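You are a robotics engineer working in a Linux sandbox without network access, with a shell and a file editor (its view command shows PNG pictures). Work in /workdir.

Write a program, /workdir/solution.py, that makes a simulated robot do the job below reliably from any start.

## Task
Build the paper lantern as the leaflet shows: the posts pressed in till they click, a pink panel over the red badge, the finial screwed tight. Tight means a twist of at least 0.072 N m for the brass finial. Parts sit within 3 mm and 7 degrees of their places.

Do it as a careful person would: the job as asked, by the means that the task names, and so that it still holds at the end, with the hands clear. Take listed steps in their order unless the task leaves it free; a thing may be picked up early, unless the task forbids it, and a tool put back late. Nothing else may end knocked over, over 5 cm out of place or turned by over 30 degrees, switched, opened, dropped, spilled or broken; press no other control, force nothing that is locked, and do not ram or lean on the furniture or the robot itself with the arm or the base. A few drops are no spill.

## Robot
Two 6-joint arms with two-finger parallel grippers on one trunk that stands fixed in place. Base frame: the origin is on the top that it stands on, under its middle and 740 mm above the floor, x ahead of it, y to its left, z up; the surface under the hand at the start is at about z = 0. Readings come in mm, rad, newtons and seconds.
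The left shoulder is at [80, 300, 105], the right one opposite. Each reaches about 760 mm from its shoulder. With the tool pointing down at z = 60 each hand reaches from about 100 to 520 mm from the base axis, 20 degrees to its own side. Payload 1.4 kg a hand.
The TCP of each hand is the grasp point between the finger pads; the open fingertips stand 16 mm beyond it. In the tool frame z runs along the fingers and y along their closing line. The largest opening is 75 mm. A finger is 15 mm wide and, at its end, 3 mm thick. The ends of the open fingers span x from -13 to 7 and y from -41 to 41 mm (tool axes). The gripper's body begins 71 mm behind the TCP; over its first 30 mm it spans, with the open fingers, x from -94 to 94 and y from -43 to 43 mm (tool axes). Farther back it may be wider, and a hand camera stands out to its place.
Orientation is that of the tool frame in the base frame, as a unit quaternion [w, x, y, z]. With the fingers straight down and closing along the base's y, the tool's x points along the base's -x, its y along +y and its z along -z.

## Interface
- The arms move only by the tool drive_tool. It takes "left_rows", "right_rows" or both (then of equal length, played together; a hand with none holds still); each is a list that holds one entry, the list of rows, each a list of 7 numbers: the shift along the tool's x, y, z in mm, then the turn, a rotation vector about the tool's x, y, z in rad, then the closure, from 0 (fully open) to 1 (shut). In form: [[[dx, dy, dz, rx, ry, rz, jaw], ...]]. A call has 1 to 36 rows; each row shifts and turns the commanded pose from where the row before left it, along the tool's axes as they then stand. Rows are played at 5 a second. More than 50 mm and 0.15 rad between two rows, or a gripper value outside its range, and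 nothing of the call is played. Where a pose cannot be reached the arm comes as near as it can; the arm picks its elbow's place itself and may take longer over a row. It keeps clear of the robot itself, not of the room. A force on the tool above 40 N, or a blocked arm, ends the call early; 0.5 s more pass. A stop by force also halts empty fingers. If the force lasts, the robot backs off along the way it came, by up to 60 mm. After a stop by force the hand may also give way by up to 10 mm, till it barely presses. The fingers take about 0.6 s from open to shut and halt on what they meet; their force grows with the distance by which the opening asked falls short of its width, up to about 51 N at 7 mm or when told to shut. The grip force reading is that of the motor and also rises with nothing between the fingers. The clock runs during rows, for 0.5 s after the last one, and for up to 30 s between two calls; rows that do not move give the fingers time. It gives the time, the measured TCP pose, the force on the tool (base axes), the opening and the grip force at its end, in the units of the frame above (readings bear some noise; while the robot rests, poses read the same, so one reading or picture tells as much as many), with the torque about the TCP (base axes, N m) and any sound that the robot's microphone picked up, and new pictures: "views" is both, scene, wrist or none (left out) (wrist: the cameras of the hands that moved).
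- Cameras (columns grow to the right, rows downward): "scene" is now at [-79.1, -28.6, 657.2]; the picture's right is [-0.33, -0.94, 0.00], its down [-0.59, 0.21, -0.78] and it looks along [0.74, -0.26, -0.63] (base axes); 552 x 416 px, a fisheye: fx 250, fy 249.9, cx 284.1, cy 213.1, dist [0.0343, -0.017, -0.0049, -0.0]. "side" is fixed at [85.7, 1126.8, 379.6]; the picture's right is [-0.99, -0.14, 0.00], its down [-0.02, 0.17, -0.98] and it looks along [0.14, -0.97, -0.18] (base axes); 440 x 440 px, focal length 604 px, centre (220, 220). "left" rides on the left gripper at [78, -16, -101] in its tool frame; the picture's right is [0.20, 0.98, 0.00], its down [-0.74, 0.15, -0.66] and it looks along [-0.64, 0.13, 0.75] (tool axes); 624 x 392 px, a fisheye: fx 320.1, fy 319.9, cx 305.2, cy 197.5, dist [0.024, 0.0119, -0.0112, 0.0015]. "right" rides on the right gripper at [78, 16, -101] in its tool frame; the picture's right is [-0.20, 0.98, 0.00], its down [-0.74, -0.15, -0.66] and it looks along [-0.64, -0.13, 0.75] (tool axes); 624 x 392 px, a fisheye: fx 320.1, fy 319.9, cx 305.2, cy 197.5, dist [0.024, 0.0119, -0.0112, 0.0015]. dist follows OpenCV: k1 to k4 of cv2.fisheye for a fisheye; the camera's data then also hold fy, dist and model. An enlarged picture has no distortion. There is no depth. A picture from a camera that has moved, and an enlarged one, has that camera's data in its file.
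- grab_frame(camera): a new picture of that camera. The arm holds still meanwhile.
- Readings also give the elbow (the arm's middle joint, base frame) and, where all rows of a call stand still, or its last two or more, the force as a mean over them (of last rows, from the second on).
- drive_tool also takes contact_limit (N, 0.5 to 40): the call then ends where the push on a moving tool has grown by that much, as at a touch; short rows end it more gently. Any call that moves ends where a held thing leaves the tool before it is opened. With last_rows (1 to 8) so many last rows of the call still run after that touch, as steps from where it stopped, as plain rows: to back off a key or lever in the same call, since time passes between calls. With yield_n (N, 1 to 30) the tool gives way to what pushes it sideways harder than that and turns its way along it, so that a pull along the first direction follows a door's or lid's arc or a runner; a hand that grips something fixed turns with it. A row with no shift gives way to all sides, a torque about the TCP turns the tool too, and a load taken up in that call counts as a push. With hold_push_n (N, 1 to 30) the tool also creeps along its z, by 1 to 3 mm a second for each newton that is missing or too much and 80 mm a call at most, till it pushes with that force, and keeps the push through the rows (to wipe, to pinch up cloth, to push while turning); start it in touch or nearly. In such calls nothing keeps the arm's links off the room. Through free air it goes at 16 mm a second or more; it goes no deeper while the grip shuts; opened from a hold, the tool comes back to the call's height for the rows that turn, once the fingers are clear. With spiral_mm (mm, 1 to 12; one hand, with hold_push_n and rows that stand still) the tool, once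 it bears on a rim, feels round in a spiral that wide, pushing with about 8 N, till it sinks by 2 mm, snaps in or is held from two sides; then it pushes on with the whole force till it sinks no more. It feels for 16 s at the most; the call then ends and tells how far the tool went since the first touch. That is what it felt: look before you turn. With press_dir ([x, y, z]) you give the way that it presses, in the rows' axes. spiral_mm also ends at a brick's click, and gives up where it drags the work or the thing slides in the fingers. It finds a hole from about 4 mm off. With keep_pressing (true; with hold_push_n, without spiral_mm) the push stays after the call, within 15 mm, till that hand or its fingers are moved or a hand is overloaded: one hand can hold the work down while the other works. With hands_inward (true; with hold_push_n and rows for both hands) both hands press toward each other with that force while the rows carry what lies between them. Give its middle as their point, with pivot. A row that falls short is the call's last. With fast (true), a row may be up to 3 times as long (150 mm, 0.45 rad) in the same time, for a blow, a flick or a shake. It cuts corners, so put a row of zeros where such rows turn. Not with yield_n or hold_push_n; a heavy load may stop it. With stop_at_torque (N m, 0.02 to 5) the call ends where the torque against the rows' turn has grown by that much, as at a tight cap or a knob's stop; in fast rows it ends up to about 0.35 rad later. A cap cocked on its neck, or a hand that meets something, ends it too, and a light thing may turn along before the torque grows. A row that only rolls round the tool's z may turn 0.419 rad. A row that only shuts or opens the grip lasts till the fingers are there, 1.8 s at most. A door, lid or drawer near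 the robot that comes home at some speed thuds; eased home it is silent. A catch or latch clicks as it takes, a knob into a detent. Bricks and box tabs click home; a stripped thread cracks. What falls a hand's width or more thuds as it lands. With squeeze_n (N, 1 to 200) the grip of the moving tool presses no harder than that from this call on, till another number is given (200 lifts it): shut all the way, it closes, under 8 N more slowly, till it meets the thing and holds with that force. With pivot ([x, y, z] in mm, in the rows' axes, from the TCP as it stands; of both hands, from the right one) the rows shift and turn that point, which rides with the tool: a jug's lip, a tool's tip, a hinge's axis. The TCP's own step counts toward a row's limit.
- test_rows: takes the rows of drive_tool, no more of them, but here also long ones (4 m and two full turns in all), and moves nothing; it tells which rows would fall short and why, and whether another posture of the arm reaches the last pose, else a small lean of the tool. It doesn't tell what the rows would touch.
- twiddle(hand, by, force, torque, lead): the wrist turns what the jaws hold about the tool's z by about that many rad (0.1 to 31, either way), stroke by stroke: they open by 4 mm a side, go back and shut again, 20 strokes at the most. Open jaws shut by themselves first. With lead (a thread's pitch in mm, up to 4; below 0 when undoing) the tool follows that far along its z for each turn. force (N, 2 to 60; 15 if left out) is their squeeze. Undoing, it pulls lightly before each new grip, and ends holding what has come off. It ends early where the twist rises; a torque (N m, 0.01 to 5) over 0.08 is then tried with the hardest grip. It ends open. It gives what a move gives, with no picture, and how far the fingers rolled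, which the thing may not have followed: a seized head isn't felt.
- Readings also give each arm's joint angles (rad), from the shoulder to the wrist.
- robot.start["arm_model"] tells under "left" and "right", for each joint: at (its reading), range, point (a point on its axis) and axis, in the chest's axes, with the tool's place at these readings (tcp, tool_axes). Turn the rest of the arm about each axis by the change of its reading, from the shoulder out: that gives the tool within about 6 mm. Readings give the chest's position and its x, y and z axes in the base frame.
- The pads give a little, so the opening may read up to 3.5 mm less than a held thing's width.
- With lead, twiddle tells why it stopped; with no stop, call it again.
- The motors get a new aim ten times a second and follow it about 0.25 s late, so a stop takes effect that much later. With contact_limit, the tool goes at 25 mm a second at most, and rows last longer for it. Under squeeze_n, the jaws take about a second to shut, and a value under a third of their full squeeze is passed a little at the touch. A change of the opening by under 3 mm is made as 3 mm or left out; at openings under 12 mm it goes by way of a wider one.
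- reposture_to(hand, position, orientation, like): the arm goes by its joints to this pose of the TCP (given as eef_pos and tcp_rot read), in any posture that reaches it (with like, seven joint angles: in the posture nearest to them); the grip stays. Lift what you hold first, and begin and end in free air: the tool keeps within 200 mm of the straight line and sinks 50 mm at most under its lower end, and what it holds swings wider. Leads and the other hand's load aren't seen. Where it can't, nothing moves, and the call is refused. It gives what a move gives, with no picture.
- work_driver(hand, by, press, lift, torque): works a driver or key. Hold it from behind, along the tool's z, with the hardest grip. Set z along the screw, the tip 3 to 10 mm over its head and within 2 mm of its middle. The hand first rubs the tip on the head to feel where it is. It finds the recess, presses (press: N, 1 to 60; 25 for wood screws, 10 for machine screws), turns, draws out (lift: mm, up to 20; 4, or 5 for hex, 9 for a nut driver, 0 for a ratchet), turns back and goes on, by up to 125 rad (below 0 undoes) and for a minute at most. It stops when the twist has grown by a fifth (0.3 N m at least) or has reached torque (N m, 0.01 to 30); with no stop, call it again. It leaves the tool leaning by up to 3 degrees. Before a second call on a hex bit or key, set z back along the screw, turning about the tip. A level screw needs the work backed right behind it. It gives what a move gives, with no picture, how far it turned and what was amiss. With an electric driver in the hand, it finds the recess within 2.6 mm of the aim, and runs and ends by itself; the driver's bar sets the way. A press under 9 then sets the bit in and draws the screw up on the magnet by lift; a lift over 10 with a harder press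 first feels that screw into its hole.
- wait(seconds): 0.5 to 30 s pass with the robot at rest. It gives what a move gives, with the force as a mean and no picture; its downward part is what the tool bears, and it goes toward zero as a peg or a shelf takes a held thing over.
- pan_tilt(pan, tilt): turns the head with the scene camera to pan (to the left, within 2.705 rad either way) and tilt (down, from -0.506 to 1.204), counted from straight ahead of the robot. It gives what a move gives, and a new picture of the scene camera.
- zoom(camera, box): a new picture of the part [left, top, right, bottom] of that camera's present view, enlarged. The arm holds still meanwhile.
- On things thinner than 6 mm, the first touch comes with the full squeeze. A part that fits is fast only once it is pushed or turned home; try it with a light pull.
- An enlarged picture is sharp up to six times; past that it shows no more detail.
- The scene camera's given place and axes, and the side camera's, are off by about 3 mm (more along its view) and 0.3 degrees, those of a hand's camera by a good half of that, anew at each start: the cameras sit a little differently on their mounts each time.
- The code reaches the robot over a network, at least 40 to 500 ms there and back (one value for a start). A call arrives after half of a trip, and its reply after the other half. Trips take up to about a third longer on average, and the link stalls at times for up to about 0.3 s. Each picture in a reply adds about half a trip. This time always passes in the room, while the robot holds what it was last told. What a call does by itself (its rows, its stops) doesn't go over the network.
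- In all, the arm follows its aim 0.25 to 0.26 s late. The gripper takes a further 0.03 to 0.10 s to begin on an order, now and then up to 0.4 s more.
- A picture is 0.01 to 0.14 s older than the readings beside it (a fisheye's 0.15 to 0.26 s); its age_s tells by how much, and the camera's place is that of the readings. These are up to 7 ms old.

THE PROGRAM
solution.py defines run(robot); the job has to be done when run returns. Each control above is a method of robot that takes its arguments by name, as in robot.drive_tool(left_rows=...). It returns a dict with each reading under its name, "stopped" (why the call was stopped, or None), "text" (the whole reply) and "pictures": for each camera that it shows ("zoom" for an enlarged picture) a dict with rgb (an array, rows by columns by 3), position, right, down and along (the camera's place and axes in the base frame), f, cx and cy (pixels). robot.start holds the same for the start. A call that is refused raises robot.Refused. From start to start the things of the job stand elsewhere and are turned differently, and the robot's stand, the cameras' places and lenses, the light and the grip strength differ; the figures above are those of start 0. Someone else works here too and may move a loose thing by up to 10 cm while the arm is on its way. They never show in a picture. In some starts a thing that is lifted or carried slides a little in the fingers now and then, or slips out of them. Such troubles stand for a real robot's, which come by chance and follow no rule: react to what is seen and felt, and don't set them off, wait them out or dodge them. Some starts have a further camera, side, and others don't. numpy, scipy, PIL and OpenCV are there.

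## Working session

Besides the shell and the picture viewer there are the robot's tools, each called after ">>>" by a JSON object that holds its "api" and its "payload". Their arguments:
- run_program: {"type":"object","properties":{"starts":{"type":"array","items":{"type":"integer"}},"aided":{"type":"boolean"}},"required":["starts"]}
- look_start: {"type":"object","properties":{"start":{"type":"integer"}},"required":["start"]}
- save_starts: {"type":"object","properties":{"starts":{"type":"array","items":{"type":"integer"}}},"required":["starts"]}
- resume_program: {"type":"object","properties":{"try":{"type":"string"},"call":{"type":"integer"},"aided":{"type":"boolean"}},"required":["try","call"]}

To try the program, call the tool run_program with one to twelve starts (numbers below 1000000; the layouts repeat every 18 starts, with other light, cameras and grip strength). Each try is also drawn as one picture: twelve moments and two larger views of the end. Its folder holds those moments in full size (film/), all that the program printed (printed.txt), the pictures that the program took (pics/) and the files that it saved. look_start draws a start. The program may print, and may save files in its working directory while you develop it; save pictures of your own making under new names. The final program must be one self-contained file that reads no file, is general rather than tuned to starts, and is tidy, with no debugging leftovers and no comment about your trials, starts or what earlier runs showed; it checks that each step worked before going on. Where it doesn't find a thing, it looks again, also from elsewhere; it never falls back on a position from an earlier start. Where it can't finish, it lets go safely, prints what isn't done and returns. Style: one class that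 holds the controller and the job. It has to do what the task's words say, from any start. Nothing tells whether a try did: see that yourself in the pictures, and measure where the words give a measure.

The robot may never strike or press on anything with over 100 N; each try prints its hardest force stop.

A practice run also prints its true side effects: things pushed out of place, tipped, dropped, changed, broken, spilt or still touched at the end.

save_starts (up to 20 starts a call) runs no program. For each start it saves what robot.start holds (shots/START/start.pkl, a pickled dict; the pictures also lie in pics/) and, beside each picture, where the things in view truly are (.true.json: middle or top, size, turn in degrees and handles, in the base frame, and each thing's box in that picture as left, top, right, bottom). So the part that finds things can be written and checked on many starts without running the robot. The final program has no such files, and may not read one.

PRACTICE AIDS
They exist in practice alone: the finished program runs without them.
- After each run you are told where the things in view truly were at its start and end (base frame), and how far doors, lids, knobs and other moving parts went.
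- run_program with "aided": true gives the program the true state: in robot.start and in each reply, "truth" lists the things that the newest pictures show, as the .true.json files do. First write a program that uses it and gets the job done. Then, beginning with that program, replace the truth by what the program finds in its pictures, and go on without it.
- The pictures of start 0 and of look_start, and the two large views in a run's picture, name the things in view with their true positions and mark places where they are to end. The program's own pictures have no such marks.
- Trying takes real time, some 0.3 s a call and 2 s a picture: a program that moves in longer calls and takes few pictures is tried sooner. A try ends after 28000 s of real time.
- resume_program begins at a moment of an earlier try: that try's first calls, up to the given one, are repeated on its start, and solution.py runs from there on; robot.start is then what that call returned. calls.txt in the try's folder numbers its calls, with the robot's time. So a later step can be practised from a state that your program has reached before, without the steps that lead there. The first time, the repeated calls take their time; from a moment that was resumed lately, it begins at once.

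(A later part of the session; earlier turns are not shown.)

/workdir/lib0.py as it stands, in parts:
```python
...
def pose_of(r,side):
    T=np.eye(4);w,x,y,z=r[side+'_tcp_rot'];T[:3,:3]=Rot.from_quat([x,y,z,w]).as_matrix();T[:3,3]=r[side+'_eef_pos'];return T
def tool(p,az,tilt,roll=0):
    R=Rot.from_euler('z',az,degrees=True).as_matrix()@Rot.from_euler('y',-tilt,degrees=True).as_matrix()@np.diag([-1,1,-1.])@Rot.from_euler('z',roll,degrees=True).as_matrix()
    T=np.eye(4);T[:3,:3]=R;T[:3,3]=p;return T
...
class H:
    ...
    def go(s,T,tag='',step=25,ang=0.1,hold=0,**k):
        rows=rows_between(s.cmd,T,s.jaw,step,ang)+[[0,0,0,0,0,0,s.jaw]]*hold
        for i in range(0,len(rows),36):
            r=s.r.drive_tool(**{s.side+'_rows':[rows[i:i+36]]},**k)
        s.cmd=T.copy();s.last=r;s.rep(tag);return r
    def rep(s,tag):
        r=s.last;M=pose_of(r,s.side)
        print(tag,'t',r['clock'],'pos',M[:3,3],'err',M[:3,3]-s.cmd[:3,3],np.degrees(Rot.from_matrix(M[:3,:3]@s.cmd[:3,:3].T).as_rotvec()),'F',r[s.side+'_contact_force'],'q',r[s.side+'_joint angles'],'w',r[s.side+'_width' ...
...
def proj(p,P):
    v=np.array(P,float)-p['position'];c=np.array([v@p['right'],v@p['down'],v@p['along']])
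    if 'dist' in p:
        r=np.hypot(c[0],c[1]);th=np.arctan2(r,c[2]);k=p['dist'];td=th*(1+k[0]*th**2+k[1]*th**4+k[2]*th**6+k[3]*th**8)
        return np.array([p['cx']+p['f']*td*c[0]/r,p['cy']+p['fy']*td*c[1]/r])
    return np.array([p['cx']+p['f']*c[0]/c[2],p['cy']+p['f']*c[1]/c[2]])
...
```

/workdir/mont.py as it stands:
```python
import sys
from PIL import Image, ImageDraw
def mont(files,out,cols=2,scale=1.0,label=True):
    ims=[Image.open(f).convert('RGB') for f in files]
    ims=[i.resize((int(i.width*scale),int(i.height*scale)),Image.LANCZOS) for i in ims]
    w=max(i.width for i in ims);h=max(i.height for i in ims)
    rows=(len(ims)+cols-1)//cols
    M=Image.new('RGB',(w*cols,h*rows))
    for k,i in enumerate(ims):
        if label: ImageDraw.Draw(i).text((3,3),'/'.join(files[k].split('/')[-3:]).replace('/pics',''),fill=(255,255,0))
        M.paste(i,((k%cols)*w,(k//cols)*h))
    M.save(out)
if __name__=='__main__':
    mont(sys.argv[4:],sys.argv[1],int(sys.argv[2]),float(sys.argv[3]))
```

View /workdir/tmp/a.png

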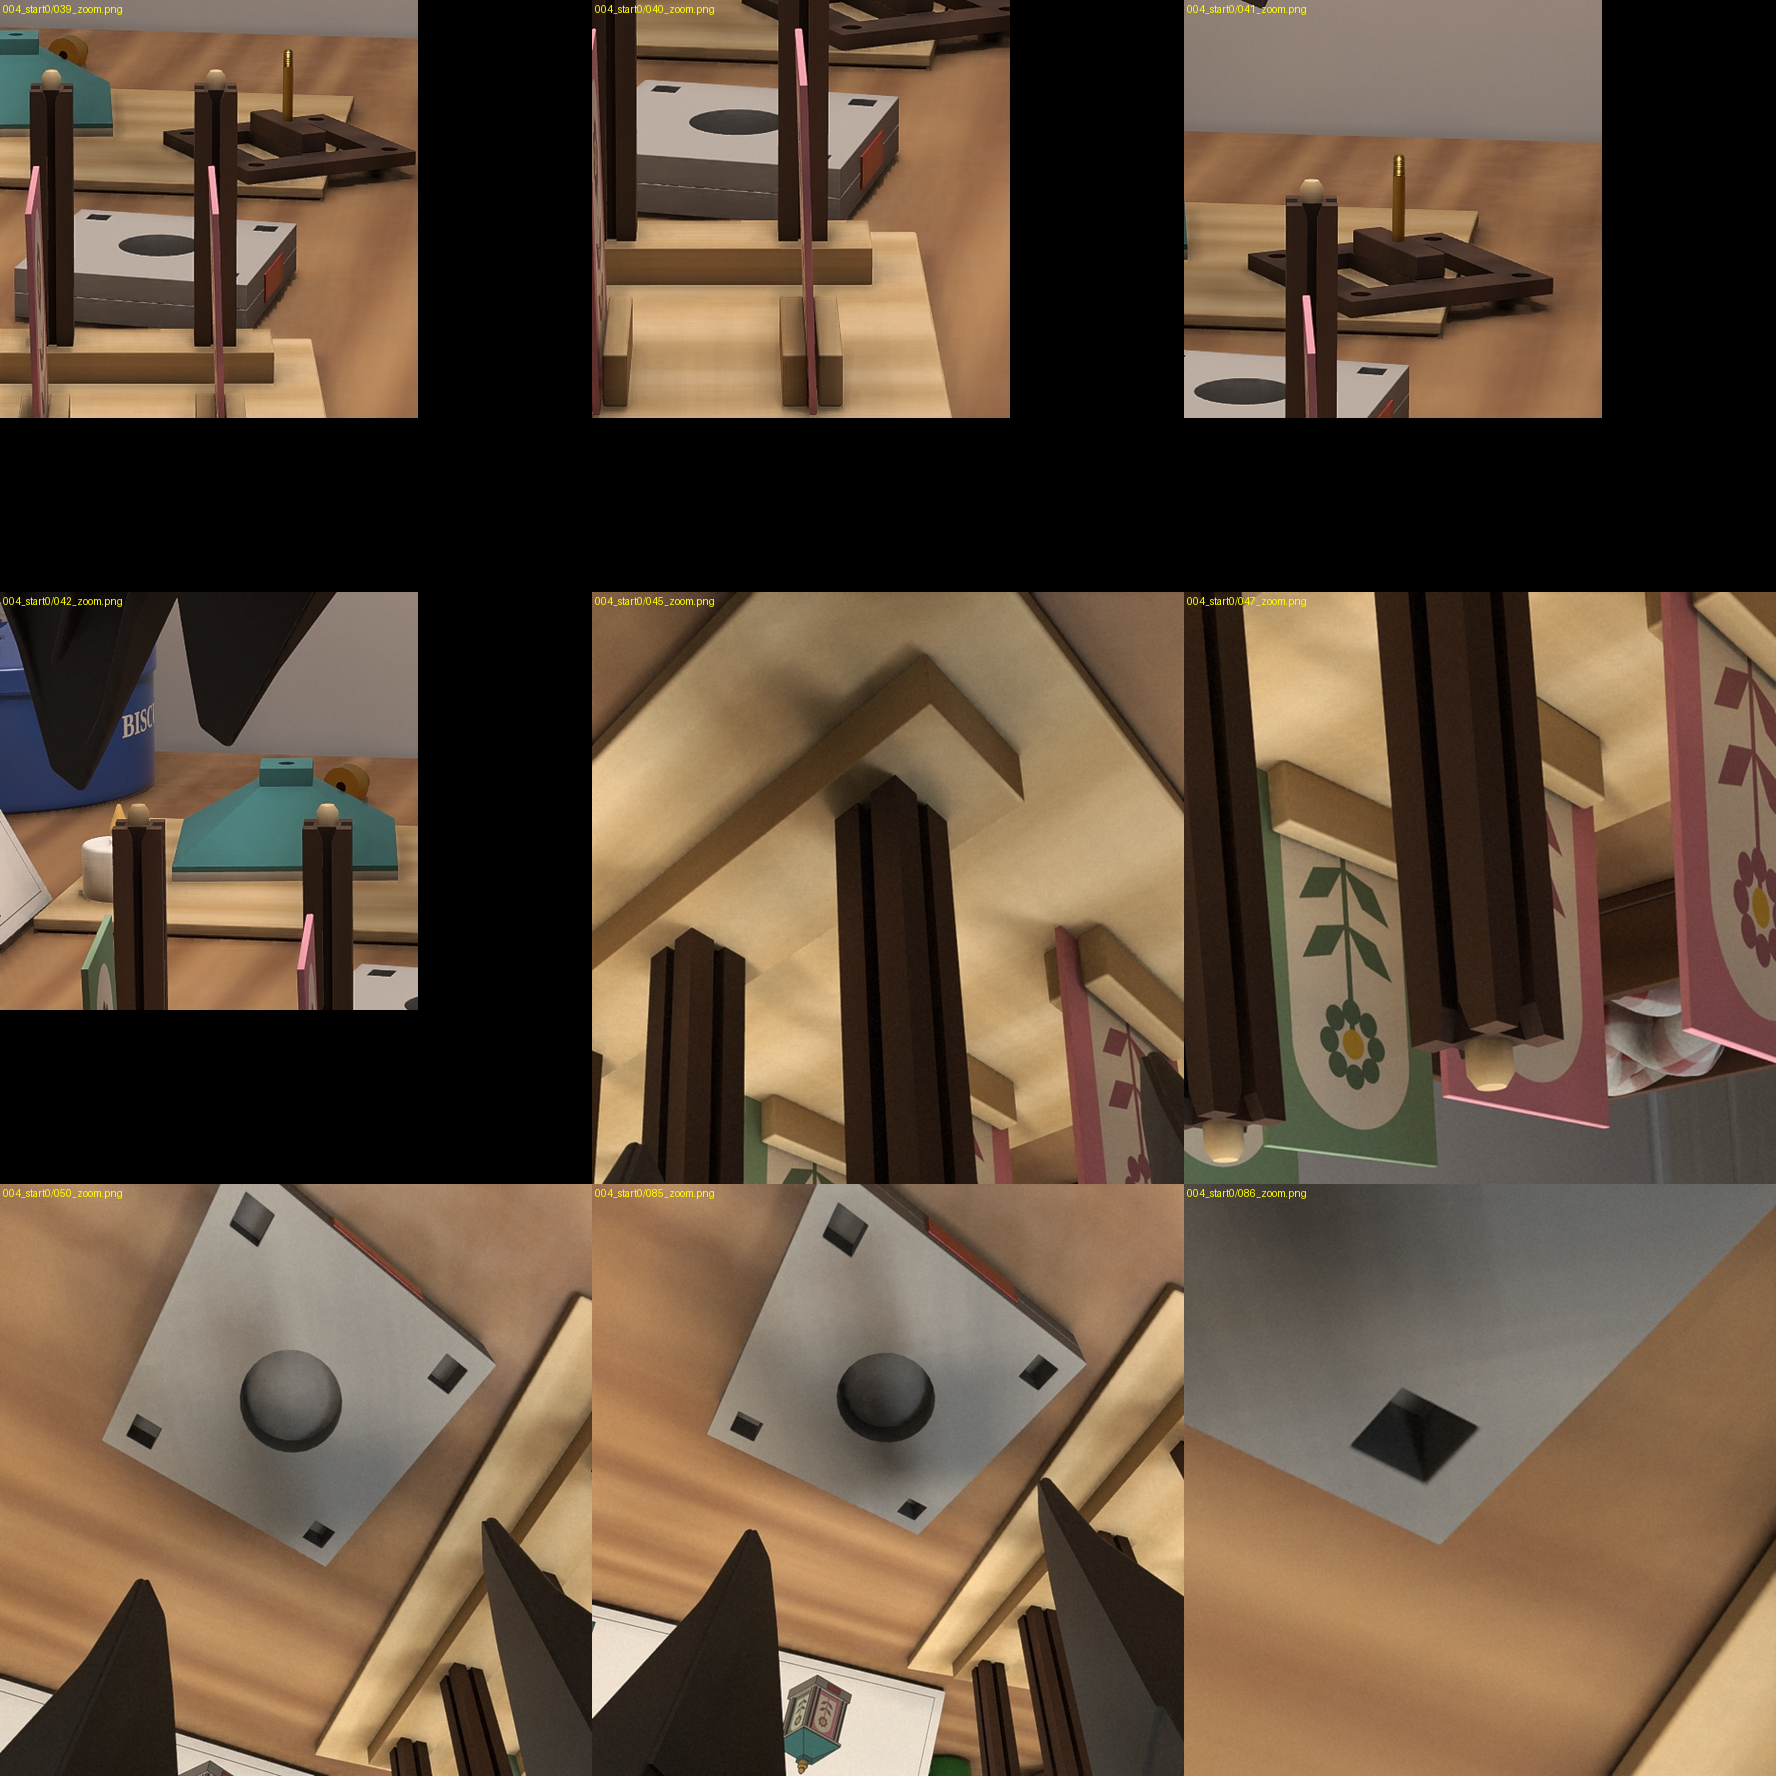

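```bash
cd /workdir
cat > vis.py <<'EOF'
import numpy as np, cv2
from types import SimpleNamespace as NS
from scipy.spatial import ConvexHull
from scipy.spatial.transform import Rotation as Rot

def pose(p=(0,0,0),R=None):
    T=np.eye(4);T[:3,3]=p
    if R is not None:T[:3,:3]=R
    return T
def rot(v): return cv2.Rodrigues(np.array(v,float))[0]
def rotvec(R): return Rot.from_matrix(R[:3,:3]).as_rotvec()
def rz(a): return rot([0,0,a])
def inv(T): return pose(-T[:3,:3].T@T[:3,3],T[:3,:3].T)
def apply(T,P): return np.asarray(P,float)@T[:3,:3].T+T[:3,3]
def nudge(x): return pose(x[:3],rot(x[3:]))
def gap(A,B):
    D=inv(A)@B
    return np.r_[D[:3,3],rotvec(D)]
def box(x0,x1,y0,y1,z0,z1): return [(x,y,z) for x in (x0,x1) for y in (y0,y1) for z in (z0,z1)]
def ring(r,z,x=0,y=0,n=32): return [(x+r*np.cos(a),y+r*np.sin(a),z) for a in np.arange(n)*2*np.pi/n]
def square(h,z,x=0,y=0): return [(x-h,y-h,z),(x+h,y-h,z),(x+h,y+h,z),(x-h,y+h,z)]
def lathe(*prof,n=32): return [p for r,z in prof for p in ring(r,z,n=n)]
CORNERS=[(1,1),(-1,1),(-1,-1),(1,-1)]
def shape(solids,marks=(),step=1.5):
    planes=[];segs=[]
    for k,pts in enumerate(solids):
        h=ConvexHull(np.array(pts,float))
        planes.append(h.equations[np.unique(h.equations.round(5),axis=0,return_index=True)[1]])
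        for i,tri in enumerate(h.simplices):
            for c,j in enumerate(h.neighbors[i]):
                n1,n2=h.equations[i,:3],h.equations[j,:3]
                if j>i and n1@n2<0.9999: segs.append((*h.points[np.delete(tri,c)],n1,n2,k))
    for pts,n in marks:
        pts=np.array(pts,float)
        segs+=[(a,b,np.array(n,float),np.array(n,float),-1) for a,b in zip(pts,np.roll(pts,-1,0))]
    rows=[]
    for e,(a,b,n1,n2,k) in enumerate(segs):
        L=np.linalg.norm(b-a);n=max(1,round(L/step))
        rows+=[np.r_[a+(b-a)*(i+.5)/n,(b-a)/L,n1,n2,k,L/n,e] for i in range(n)]
    rows=np.array(rows);keep=np.ones(len(rows),bool)
    for k,pl in enumerate(planes):
        keep&=~(((rows[:,:3]@pl[:,:3].T+pl[:,3]).max(1)<0.03)&(rows[:,12]!=k)&(rows[:,12]>=0))
    r=rows[keep]
    return NS(p=r[:,:3],t=r[:,3:6],n1=r[:,6:9],n2=r[:,9:12],mark=r[:,12]<0,length=r[:,13],edge=r[:,14].astype(int),planes=planes,solids=[np.array(s,float) for s in solids])
def project(pic,C):
    z=np.maximum(C[:,2],1e-3) if 'dist' not in pic else C[:,2]
    if 'dist' in pic:
        r=np.maximum(np.hypot(C[:,0],C[:,1]),1e-9);th=np.arctan2(r,z);k=pic['dist'];t2=np.minimum(th*th,2)
        s=th*(1+t2*(k[0]+t2*(k[1]+t2*(k[2]+t2*k[3]))))/r
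    else: s=1/z
    return np.c_[pic['cx']-.5+pic['f']*s*C[:,0],pic['cy']-.5+pic.get('fy',pic['f'])*s*C[:,1]]
def cam_pose(pic):
    R=np.array([pic['right'],pic['down'],pic['along']]).T
    return pose(pic['position'],Rot.from_matrix(R).as_matrix())
def hidden(C,model,T,margin=-0.15):
    """Which of the points C (camera frame) lie behind the model at pose T."""
    Ti=inv(T);o=Ti[:3,3];D=apply(Ti,C)-o;out=np.zeros(len(C),bool)
    for pl in model.planes:
        a=pl[:,:3]@o+pl[:,3]-margin;b=D@pl[:,:3].T
        b=np.where(np.abs(b)<1e-9,1e-9,b);t=-a/b
        lo=np.where(b<0,t,0).max(1);hi=np.where(b>0,t,1).min(1)
        out|=np.maximum(lo,0)<np.minimum(hi,1)
    return out
def contour(pic,model,T,others=(),border=3):
    o=inv(T)[:3,3];v=o-model.p;v/=np.linalg.norm(v,axis=1)[:,None]
    a=(v*model.n1).sum(1);b=(v*model.n2).sum(1)
    sil=a*b<0
    crease=(a>0.12)&(b>0.12)&(((model.n1*model.n2).sum(1)<0.8)|model.mark)
    idx=np.flatnonzero(sil|crease)
    C=apply(T,model.p[idx]);u=project(pic,C);h,w=pic['rgb'].shape[:2]
    ok=(C[:,2]>5)&(u>border).all(1)&(u<[w-1-border,h-1-border]).all(1)
    idx,C=idx[ok],C[ok]
    ok=~hidden(C,model,T)
    for m,To,margin in others: ok&=~hidden(C,m,To,margin)
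    idx,C=idx[ok],C[ok];u=project(pic,C)
    d=(project(pic,C+0.1*model.t[idx]@T[:3,:3].T)-u)*10
    L=np.maximum(np.linalg.norm(d,axis=1),1e-6);n=np.c_[d[:,1],-d[:,0]]/L[:,None]
    out=(project(pic,C+0.1*(model.n1[idx]+model.n2[idx])@T[:3,:3].T)-u)
    n*=np.where((n*out).sum(1)<0,-1,1)[:,None]
    return NS(idx=idx,p=model.p[idx],u=u,n=n,px=L*model.length[idx],sil=sil[idx])
def smooth(pic):
    if 'img' not in pic: pic['img']=cv2.GaussianBlur(np.sqrt(pic['rgb'].astype(np.float32)+4)*16,(0,0),0.8)
    return pic['img']
def profiles(img,u,n,R,step=0.5):
    s=np.arange(-R,R+step/2,step);t=np.c_[-n[:,1],n[:,0]];acc=0
    for k in (-1.5,0,1.5):
        P=(u[:,None]+k*t[:,None]+s[None,:,None]*n[:,None]).astype(np.float32)
        acc=acc+cv2.remap(img,P[...,0],P[...,1],cv2.INTER_LINEAR,borderMode=cv2.BORDER_REPLICATE)
    return s,acc/3
def edge_offsets(pic,c,R):
    s,pr=profiles(smooth(pic),c.u,c.n,R+2)
    g=np.linalg.norm(pr[:,4:]-pr[:,:-4],axis=2)/2;s=s[2:-2]
    peak=np.zeros_like(g,bool);peak[:,1:-1]=(g[:,1:-1]>=g[:,:-2])&(g[:,1:-1]>g[:,2:])
    sc=np.where(peak,g/(g+6)*np.exp(-.5*(s/(.7*R))**2),0);j=np.clip(sc.argmax(1),1,len(s)-2);i=np.arange(len(j))
    a,b,d=g[i,j-1],g[i,j],g[i,j+1]
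    off=s[j]+0.25*np.clip((a-d)/np.minimum(a-2*b+d,-1e-6),-2,2)
    return off,np.where(sc[i,j]>0,b,0)
def jac(pic,T,c):
    u0=project(pic,apply(T,c.p))
    return np.array([((project(pic,apply(T@nudge(np.eye(6)[k]*e),c.p))-u0)*c.n).sum(1)/e for k,e in enumerate([.02]*3+[2e-4]*3)]).T
def shift_search(pic,c,R):
    img=smooth(pic);sc=max(1,int(R/30));h,w=img.shape[:2]
    im=cv2.resize(cv2.GaussianBlur(img,(0,0),.6*sc+.4),None,fx=1/sc,fy=1/sc,interpolation=cv2.INTER_AREA)
    gx,gy=cv2.Sobel(im,cv2.CV_32F,1,0)/8,cv2.Sobel(im,cv2.CV_32F,0,1)/8
    r=int(R/sc)+1;gx,gy=[cv2.copyMakeBorder(g,r+1,r+2,r+1,r+2,cv2.BORDER_CONSTANT) for g in (gx,gy)]
    acc=0
    for i in np.linspace(0,len(c.u)-1,min(300,len(c.u))).astype(int):
        x,y=np.round((c.u[i]+.5)/sc-.5).astype(int)+1
        g=np.linalg.norm(gx[y:y+2*r+1,x:x+2*r+1]*c.n[i,0]+gy[y:y+2*r+1,x:x+2*r+1]*c.n[i,1],axis=2)
        acc=acc+g/(g+6)*c.px[i]
    y,x=np.unravel_index(acc.argmax(),acc.shape)
    return np.array([x-r,y-r])*sc
def fit(pic,model,T0,sd,search=0,others=(),ranges=(12,12,8,8,5,3,2,2)):
    T=T0.copy();P=np.diag(1/np.array(sd,float)**2)
    if search:
        c=contour(pic,model,T,others);d=shift_search(pic,c,search)
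        C=apply(T,c.p).mean(0)[None];u=project(pic,C)
        e1=np.cross(C[0],[0,1,0]);e1/=np.linalg.norm(e1);e2=np.cross(C[0],e1);e2/=np.linalg.norm(e2)
        Jm=np.array([(project(pic,C+e)-u)[0] for e in (e1,e2)]).T;a=np.linalg.solve(Jm,d)
        T=pose(R=rot(np.cross(C[0],a[0]*e1+a[1]*e2)/(C[0]@C[0])))@T
    for R in ranges:
        c=contour(pic,model,T,others);off,g=edge_offsets(pic,c,R);Jm=jac(pic,T,c)
        w0=np.minimum(c.px,6)/6*(g/(g+4))**2*(g>1);x=np.zeros(6);e=gap(T0,T)
        for it in range(6):
            r=off-Jm@x;s=max(.4,R/(2+it));w=w0/(1+(r/s)**2)**2
            H=Jm.T@(Jm*w[:,None]);x=np.linalg.solve(H+P,Jm.T@(w*off)-P@e)
        T=T@nudge(x)
    return NS(T=T,H=H,score=(c.px*(np.abs(r)<1)*(g>1.5)).sum()/c.px.sum(),rms=np.sqrt((w*r*r).sum()/w.sum()),c=c,r=r,w=w,g=g)
def draw(pic,items,scale=2,others=()):
    im=cv2.resize((255*(pic['rgb']/255.)**.7).astype(np.uint8),None,fx=scale,fy=scale,interpolation=cv2.INTER_CUBIC)
    for m,T in items:
        c=contour(pic,m,T,others)
        for u in c.u: cv2.circle(im,tuple(np.round((u+.5)*scale-.5).astype(int)),1 if scale>1 else 0,(0,255,0),-1)
    return im
def base_shape(h=56,s=43,w=5.3,r=20.3):
    up=(0,0,1)
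    return shape([box(-h,h,-h,h,0,26)],[(square(w,26,s*a,s*b),up) for a,b in CORNERS]+[(ring(r,26),up)])
EOF
cat > t1.py <<'EOF'
from vis import *
from lib0 import pose_of
import pickle,time
from scipy.optimize import least_squares
log=pickle.load(open('runs/004_start0/log.pkl','rb'))
W=pose([268,-136,0],rz(np.radians(-97)))
m=base_shape();res=[]
for i,(tag,cam,r) in enumerate(log):
    if tag=='calz' or tag=='base':
        pic=r['pictures']['zoom'];C=cam_pose(pic);t=time.time()
        f=fit(pic,m,inv(C)@W,[20]*3+[.1]*3,search=90,ranges=(20,20,12,12,8,8,5,3,2,2))
        Ct=W@inv(f.T)
        out=''
        if tag=='calz':
            rd=log[i-1][2];Tr=pose_of(rd,'right');Tt=Ct@inv(C)@Tr;g=gap(Tr,Tt)
            out=f'tool err {g[:3]} {np.degrees(g[3:])} world {Tt[:3,3]-Tr[:3,3]}'
        print(tag,'%.2f %.2f %.2fs'%(f.score,f.rms,time.time()-t),out)
        res.append((pic,f))
# geometry
def resid(x):
    m2=x[:4];out=[]
    for k,(pic,f) in enumerate(res):
        p=f.c.p.copy();mk=m.mark[f.c.idx];rr=np.hypot(p[:,0],p[:,1]);circ=mk&(rr<30);sq=mk&~circ
        p[circ,:2]*=x[2]/20.3;cen=np.sign(p[sq,:2]);p[sq,:2]=cen*x[0]+(p[sq,:2]-cen*43)*x[1]/5.3
        u=project(pic,apply(f.T@nudge(x[4+6*k:10+6*k]),p));u0=project(pic,apply(f.T,f.c.p))
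        out.append(np.sqrt(f.w)*(f.r-((u-u0)*f.c.n).sum(1)))
    return np.concatenate(out)
s=least_squares(resid,np.r_[43,5.3,20.3,0,np.zeros(6*len(res))]);print(s.x[:4])
cv2.imwrite('tmp/a.png',np.hstack([draw(res[k][0],[(m,res[k][1].T)],1) for k in (1,2,3)])[...,::-1])
EOF
python3 t1.py
```

```text
base 0.93 0.17 0.08s 
calz 0.91 0.16 0.08s tool err [-3.04  3.26  0.39] [ 0.41 -1.32 -4.03] world [ 0.63  4.41 -0.35]
calz 0.95 0.16 0.08s tool err [-2.19  2.26  0.07] [ 0.52 -1.07 -3.87] world [0.42 3.05 0.65]
calz 0.84 0.16 0.08s tool err [-3.01  2.71 -1.16] [ 0.41 -1.69 -4.  ] world [-0.26  3.15  2.79]
calz 0.93 0.16 0.09s tool err [-2.42  2.91  0.13] [ 0.55 -1.16 -4.04] world [0.27 3.71 0.71]
calz 0.92 0.16 0.07s tool err [-3.11  2.91  0.55] [ 0.55 -1.35 -3.92] world [ 0.93  4.15 -0.56]
calz 0.87 0.16 0.08s tool err [ 0.41  2.7  -0.58] [-0.08 -0.9  -3.68] world [-1.03  2.57  0.39]
calz 0.90 0.16 0.08s tool err [ 3.44  1.31 -1.05] [-0.52 -0.46 -3.42] world [-2.92  2.47 -0.19]
calz 0.94 0.16 0.08s tool err [-2.21  3.01  0.06] [ 0.54 -1.12 -4.09] world [0.04 3.68 0.64]
calz 0.96 0.16 0.07s tool err [-4.78  0.76  0.65] [ 1.39 -0.62 -4.28] world [0.96 4.69 0.99]
calz 0.94 0.16 0.08s tool err [-2.27  2.24  0.04] [ 0.52 -1.09 -3.85] world [0.48 3.07 0.72]
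calz 0.94 0.16 0.07s tool err [ 1.45  1.62 -0.02] [-0.32 -1.17 -4.08] world [-1.3   1.74 -0.02]
calz 0.96 0.16 0.07s tool err [-5.58  0.6   0.06] [ 1.11 -0.66 -3.71] world [0.96 5.49 0.62]
calz 0.87 0.16 0.07s tool err [-2.4   2.48  0.19] [ 0.41 -1.2  -4.13] world [0.53 3.41 0.21]
calz 0.92 0.16 0.08s tool err [-1.86  4.44 -1.46] [ 0.17 -1.7  -3.8 ] world [-1.86  4.13  2.19]
calz 0.90 0.17 0.08s tool err [-2.34  0.99 -1.24] [ 0.01 -0.64 -3.98] world [1.19 2.02 1.58]
[ 43.02   5.36  20.14 143.54]
```

```bash
cd /workdir; cat > arm0.py <<'EOF'
JI=[0,1,3,4,5,6]
def make_arm(start,side):
    m=start['arm_model'][side];c=np.array(start['chest position']);ax=np.array(m['axis'])[JI]
    return NS(side=side,at=np.array(m['at'])[JI],rng=np.array(m['range'])[JI],pt=np.array(m['point'])[JI]+c,ax=ax/np.linalg.norm(ax,axis=1)[:,None],
      T0=pose(np.array(m['tcp'])+c,Rot.from_matrix(np.array(m['tool_axes']).T).as_matrix()))
def fk(a,q,full=False):
    R=np.eye(3);t=np.zeros(3);P=np.empty((6,3));A=np.empty((6,3))
    for i in range(6):
        P[i]=R@a.pt[i]+t;A[i]=R@a.ax[i]
        R=R@rot(a.ax[i]*(q[i]-a.at[i]));t=P[i]-R@a.pt[i]
    T=pose(t,R)@a.T0
    return (T,np.r_[np.cross(A,T[:3,3]-P).T,A.T],P) if full else T
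def ik(a,T,q0=None):
    q=np.array([np.arctan2(T[1,3]-a.pt[0,1],T[0,3]-a.pt[0,0])*a.ax[0,2],0.3,1.4,1.0,1.57,0]) if q0 is None else q0.copy()
    S=np.array([.005]*3+[1]*3)
    for it in range(40):
        F,Jm,_=fk(a,q,True);e=np.r_[T[:3,3]-F[:3,3],rotvec(T[:3,:3]@F[:3,:3].T)]*S
        if np.abs(e).max()<1e-5:return q
        Jm=Jm*S[:,None];d=np.linalg.solve(Jm.T@Jm+1e-4*np.eye(6),Jm.T@e)
        q=np.clip(q+d*min(1,0.5/np.abs(d).max()),a.rng[:,0],a.rng[:,1])
    return None
def quat(T):
    x,y,z,w=Rot.from_matrix(T[:3,:3]).as_quat();return [float(v) for v in (w,x,y,z)]
def repost(robot,h,T):
    h.last=robot.reposture_to(hand=h.side,position=[float(v) for v in T[:3,3]],orientation=quat(T));h.cmd=T.copy();h.rep('repost');return h.last
EOF
cat vis.py lib0.py arm0.py > solution.py; cat >> solution.py <<'EOF'
def run(robot):
    R=H(robot,'right');a=make_arm(robot.start,'right');D=[]
    R.go(tool([R.cmd[0,3],R.cmd[1,3],170],0,20),'up')
    for T in (tool([330,-300,200],0,40),tool([560,-280,260],10,65)):
        r=repost(robot,R,T);print(r['text'][:200])
        q0=ik(a,T)
        seq=[0,0]+list(range(1,9))+list(range(7,-9,-1))+list(range(-7,9))+[0,0,0]+[20,40,20,0,-20,-40,-20,0]
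        for k in seq:
            qc=q0+k*0.003
            r=R.go(fk(a,qc),'s%d'%k,hold=3);D.append((qc,r))
    pickle.dump((a,D),open('log.pkl','wb'))
EOF
```

```text
(no output)
```

>>> {"api": "run_program", "payload": {"starts": [1]}}

```text
start 1: the program ran to its end; ended at 169 s after 109 calls; force stops 0; side effects: none; picture: runs/005_start1/film.png
truly, at the start (base frame, mm): lantern base middle [309.0, -114.0, 13.0], turned -90.0 degrees; lantern panel middle [220.0, 161.0, 63.0], turned -89.0 degrees; lantern panel middle [360.0, 164.0, 63.0], turned -89.0 degrees; lantern panel middle [290.0, 162.0, 63.0], turned -89.0 degrees; lantern panel middle [430.0, 166.0, 63.0], turned -89.0 degrees; battery tea light middle [274.0, -531.0, 29.0], turned 160.0 degrees; top frame middle [230.0, -364.0, 39.0], turned 148.0 degrees; lantern roof middle [405.0, -341.0, 34.0], turned 95.0 degrees; lantern post middle [220.0, 49.0, 77.0], turned -89.0 degrees; lantern post middle [290.0, 50.0, 77.0], turned -89.0 degrees; lantern post middle [360.0, 52.0, 77.0], turned -89.0 degrees; lantern post middle [430.0, 54.0, 77.0], turned -89.0 degrees; brass finial middle [76.0, -508.0, 12.0], turned -29.0 degrees; roof board middle [355.0, -400.0, 4.0], turned -90.0 degrees; tea towel middle [326.0, 417.0, 21.0], its own corners [[207.0, 488.0, 7.0], [207.0, 332.0, 19.0], [443.0, 346.0, 7.0], [443.0, 487.0, 7.0]], 32% lying open; linen tray middle [325.0, 415.0, 20.0], turned -90.0 degrees
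truly, at the end (base frame, mm): lantern base middle [309.0, -114.0, 13.0], turned -90.0 degrees; lantern panel middle [220.0, 161.0, 63.0], turned -89.0 degrees; lantern panel middle [360.0, 164.0, 63.0], turned -89.0 degrees; lantern panel middle [290.0, 162.0, 63.0], turned -89.0 degrees; lantern panel middle [430.0, 166.0, 63.0], turned -89.0 degrees; battery tea light middle [274.0, -531.0, 29.0], turned 160.0 degrees; top frame middle [230.0, -364.0, 39.0], turned 148.0 degrees; lantern roof middle [405.0, -341.0, 34.0], turned 95.0 degrees; lantern post middle [220.0, 49.0, 77.0], turned -89.0 degrees; lantern post middle [290.0, 50.0, 77.0], turned -89.0 degrees; lantern post middle [360.0, 52.0, 77.0], turned -89.0 degrees; lantern post middle [430.0, 54.0, 77.0], turned -89.0 degrees; brass finial middle [76.0, -508.0, 12.0], turned -29.0 degrees; tea towel middle [326.0, 417.0, 21.0], its own corners [[207.0, 488.0, 7.0], [207.0, 332.0, 19.0], [443.0, 346.0, 7.0], [443.0, 487.0, 7.0]], 32% lying open; linen tray middle [325.0, 415.0, 20.0], turned -90.0 degrees; post board middle [324.0, 123.0, 13.0], turned -89.0 degrees
9, 1.407, -0.07] w 75.0 None
s5 t 144.7 pos [ 556.7 -274.9  255. ] err [-1.43 -0.57 11.9 ] [ 0.14 -1.67  0.45] F [0.9, -1.2, 1.5] q [0.002, 0.122, 0.0, 1.557, 0.351, 1.408, -0.066] w 75.0 None
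s6 t 146.2 pos [ 556.4 -274.   251.4] err [-1.27 -0.79 11.65] [-0.07 -1.71  0.46] F [-1.2, -0.8, 1.9] q [0.005, 0.126, 0.0, 1.56, 0.353, 1.414, -0.066] w 75.0 None
s7 t 147.7 pos [ 556.4 -272.9  247.6] err [-0.79 -0.81 11.2 ] [ 0.13 -1.56  0.45] F [-1.3, -1.2, 0.4] q [0.007, 0.131, 0.0, 1.564, 0.356, 1.414, -0.063] w 75.0 None
s8 t 149.2 pos [ 555.8 -271.5  243.2] err [-0.87 -0.53 10.13] [ 0.02 -1.43  0.51] F [-1.6, -0.1, 0.5] q [0.012, 0.136, 0.0, 1.564, 0.363, 1.419, -0.061] w 75.0 None
s0 t 150.9 pos [ 559.8 -278.3  252.6] err [-0.2  1.7 -7.4] [ 0.28  1.28 -0.36] F [-2.4, 0.2, -2.6] q [-0.003, 0.134, 0.0, 1.55, 0.349, 1.414, -0.068] w 75.0 None
s0 t 152.4 pos [ 559.9 -278.4  252.8] err [-0.1  1.6 -7.2] [ 0.38  1.19 -0.31] F [-1.7, 0.1, -3.1] q [-0.003, 0.134, 0.0, 1.548, 0.349, 1.414, -0.068] w 75.0 None
s0 t 154.0 pos [ 559.9 -278.5  253.1] err [-0.1  1.5 -6.9] [ 0.38  1.19 -0.31] F [-1.4, 0.9, -2.8] q [-0.003, 0.134, 0.0, 1.548, 0.349, 1.414, -0.068] w 75.0 None
s20 t 155.9 pos [ 551.2 -257.9  206.5] err [ 2.81 -0.05 12.66] [ 0.22 -1.71  0.65] F [-0.3, -0.5, 2.0] q [0.047, 0.18, 0.0, 1.583, 0.403, 1.452, -0.026] w 75.0 None
s40 t 157.8 pos [ 529.5 -239.8  144.4] err [ 3.04 -1.71 11.96] [ 0.36 -1.51  0.58] F [-0.7, -0.6, 1.4] q [0.103, 0.232, 0.0, 1.651, 0.463, 1.51, 0.031] w 75.0 None
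s20 t 159.8 pos [ 545.6 -259.3  180.3] err [ -2.79  -1.45 -13.54] [-0.27  2.3  -0.64] F [0.0, 1.0, -2.0] q [0.052, 0.202, 0.0, 1.613, 0.419, 1.477, -0.012] w 75.0 None
s0 t 161.7 pos [ 559.2 -280.4  248.2] err [ -0.8  -0.4 -11.8] [ 0.1   2.25 -0.43] F [0.2, 0.6, -2.4] q [-0.007, 0.141, 0.0, 1.545, 0.365, 1.414, -0.072] w 75.0 None
s-20 t 163.6 pos [ 558.8 -302.   313.9] err [ -1.43   0.73 -15.36] [ 0.33  2.28 -0.52] F [1.1, 1.6, -2.8] q [-0.063, 0.07, 0.0, 1.51, 0.293, 1.36, -0.133] w 75.0 None
s-40 t 165.6 pos [ 550.3 -323.1  387.1] err [  1.78   0.94 -12.7 ] [ 0.49  1.88 -0.44] F [1.0, 0.1, -0.8] q [-0.12, 0.012, 0.0, 1.442, 0.232, 1.3, -0.192] w 75.0 None
s-20 t 167.4 pos [ 558.7 -305.5  340.6] err [-1.53 -2.77 11.34] [-0.38 -1.6   0.25] F [0.4, -0.4, 1.1] q [-0.077, 0.056, 0.0, 1.475, 0.276, 1.332, -0.147] w 75.0 None
s0 t 169.4 pos [ 556.2 -281.9  268.1] err [-3.8 -1.9  8.1] [-0.03 -1.49  0.51] F [-2.0, 0.4, 1.3] q [-0.016, 0.099, 0.0, 1.566, 0.321, 1.393, -0.084] w 75.0 None
```

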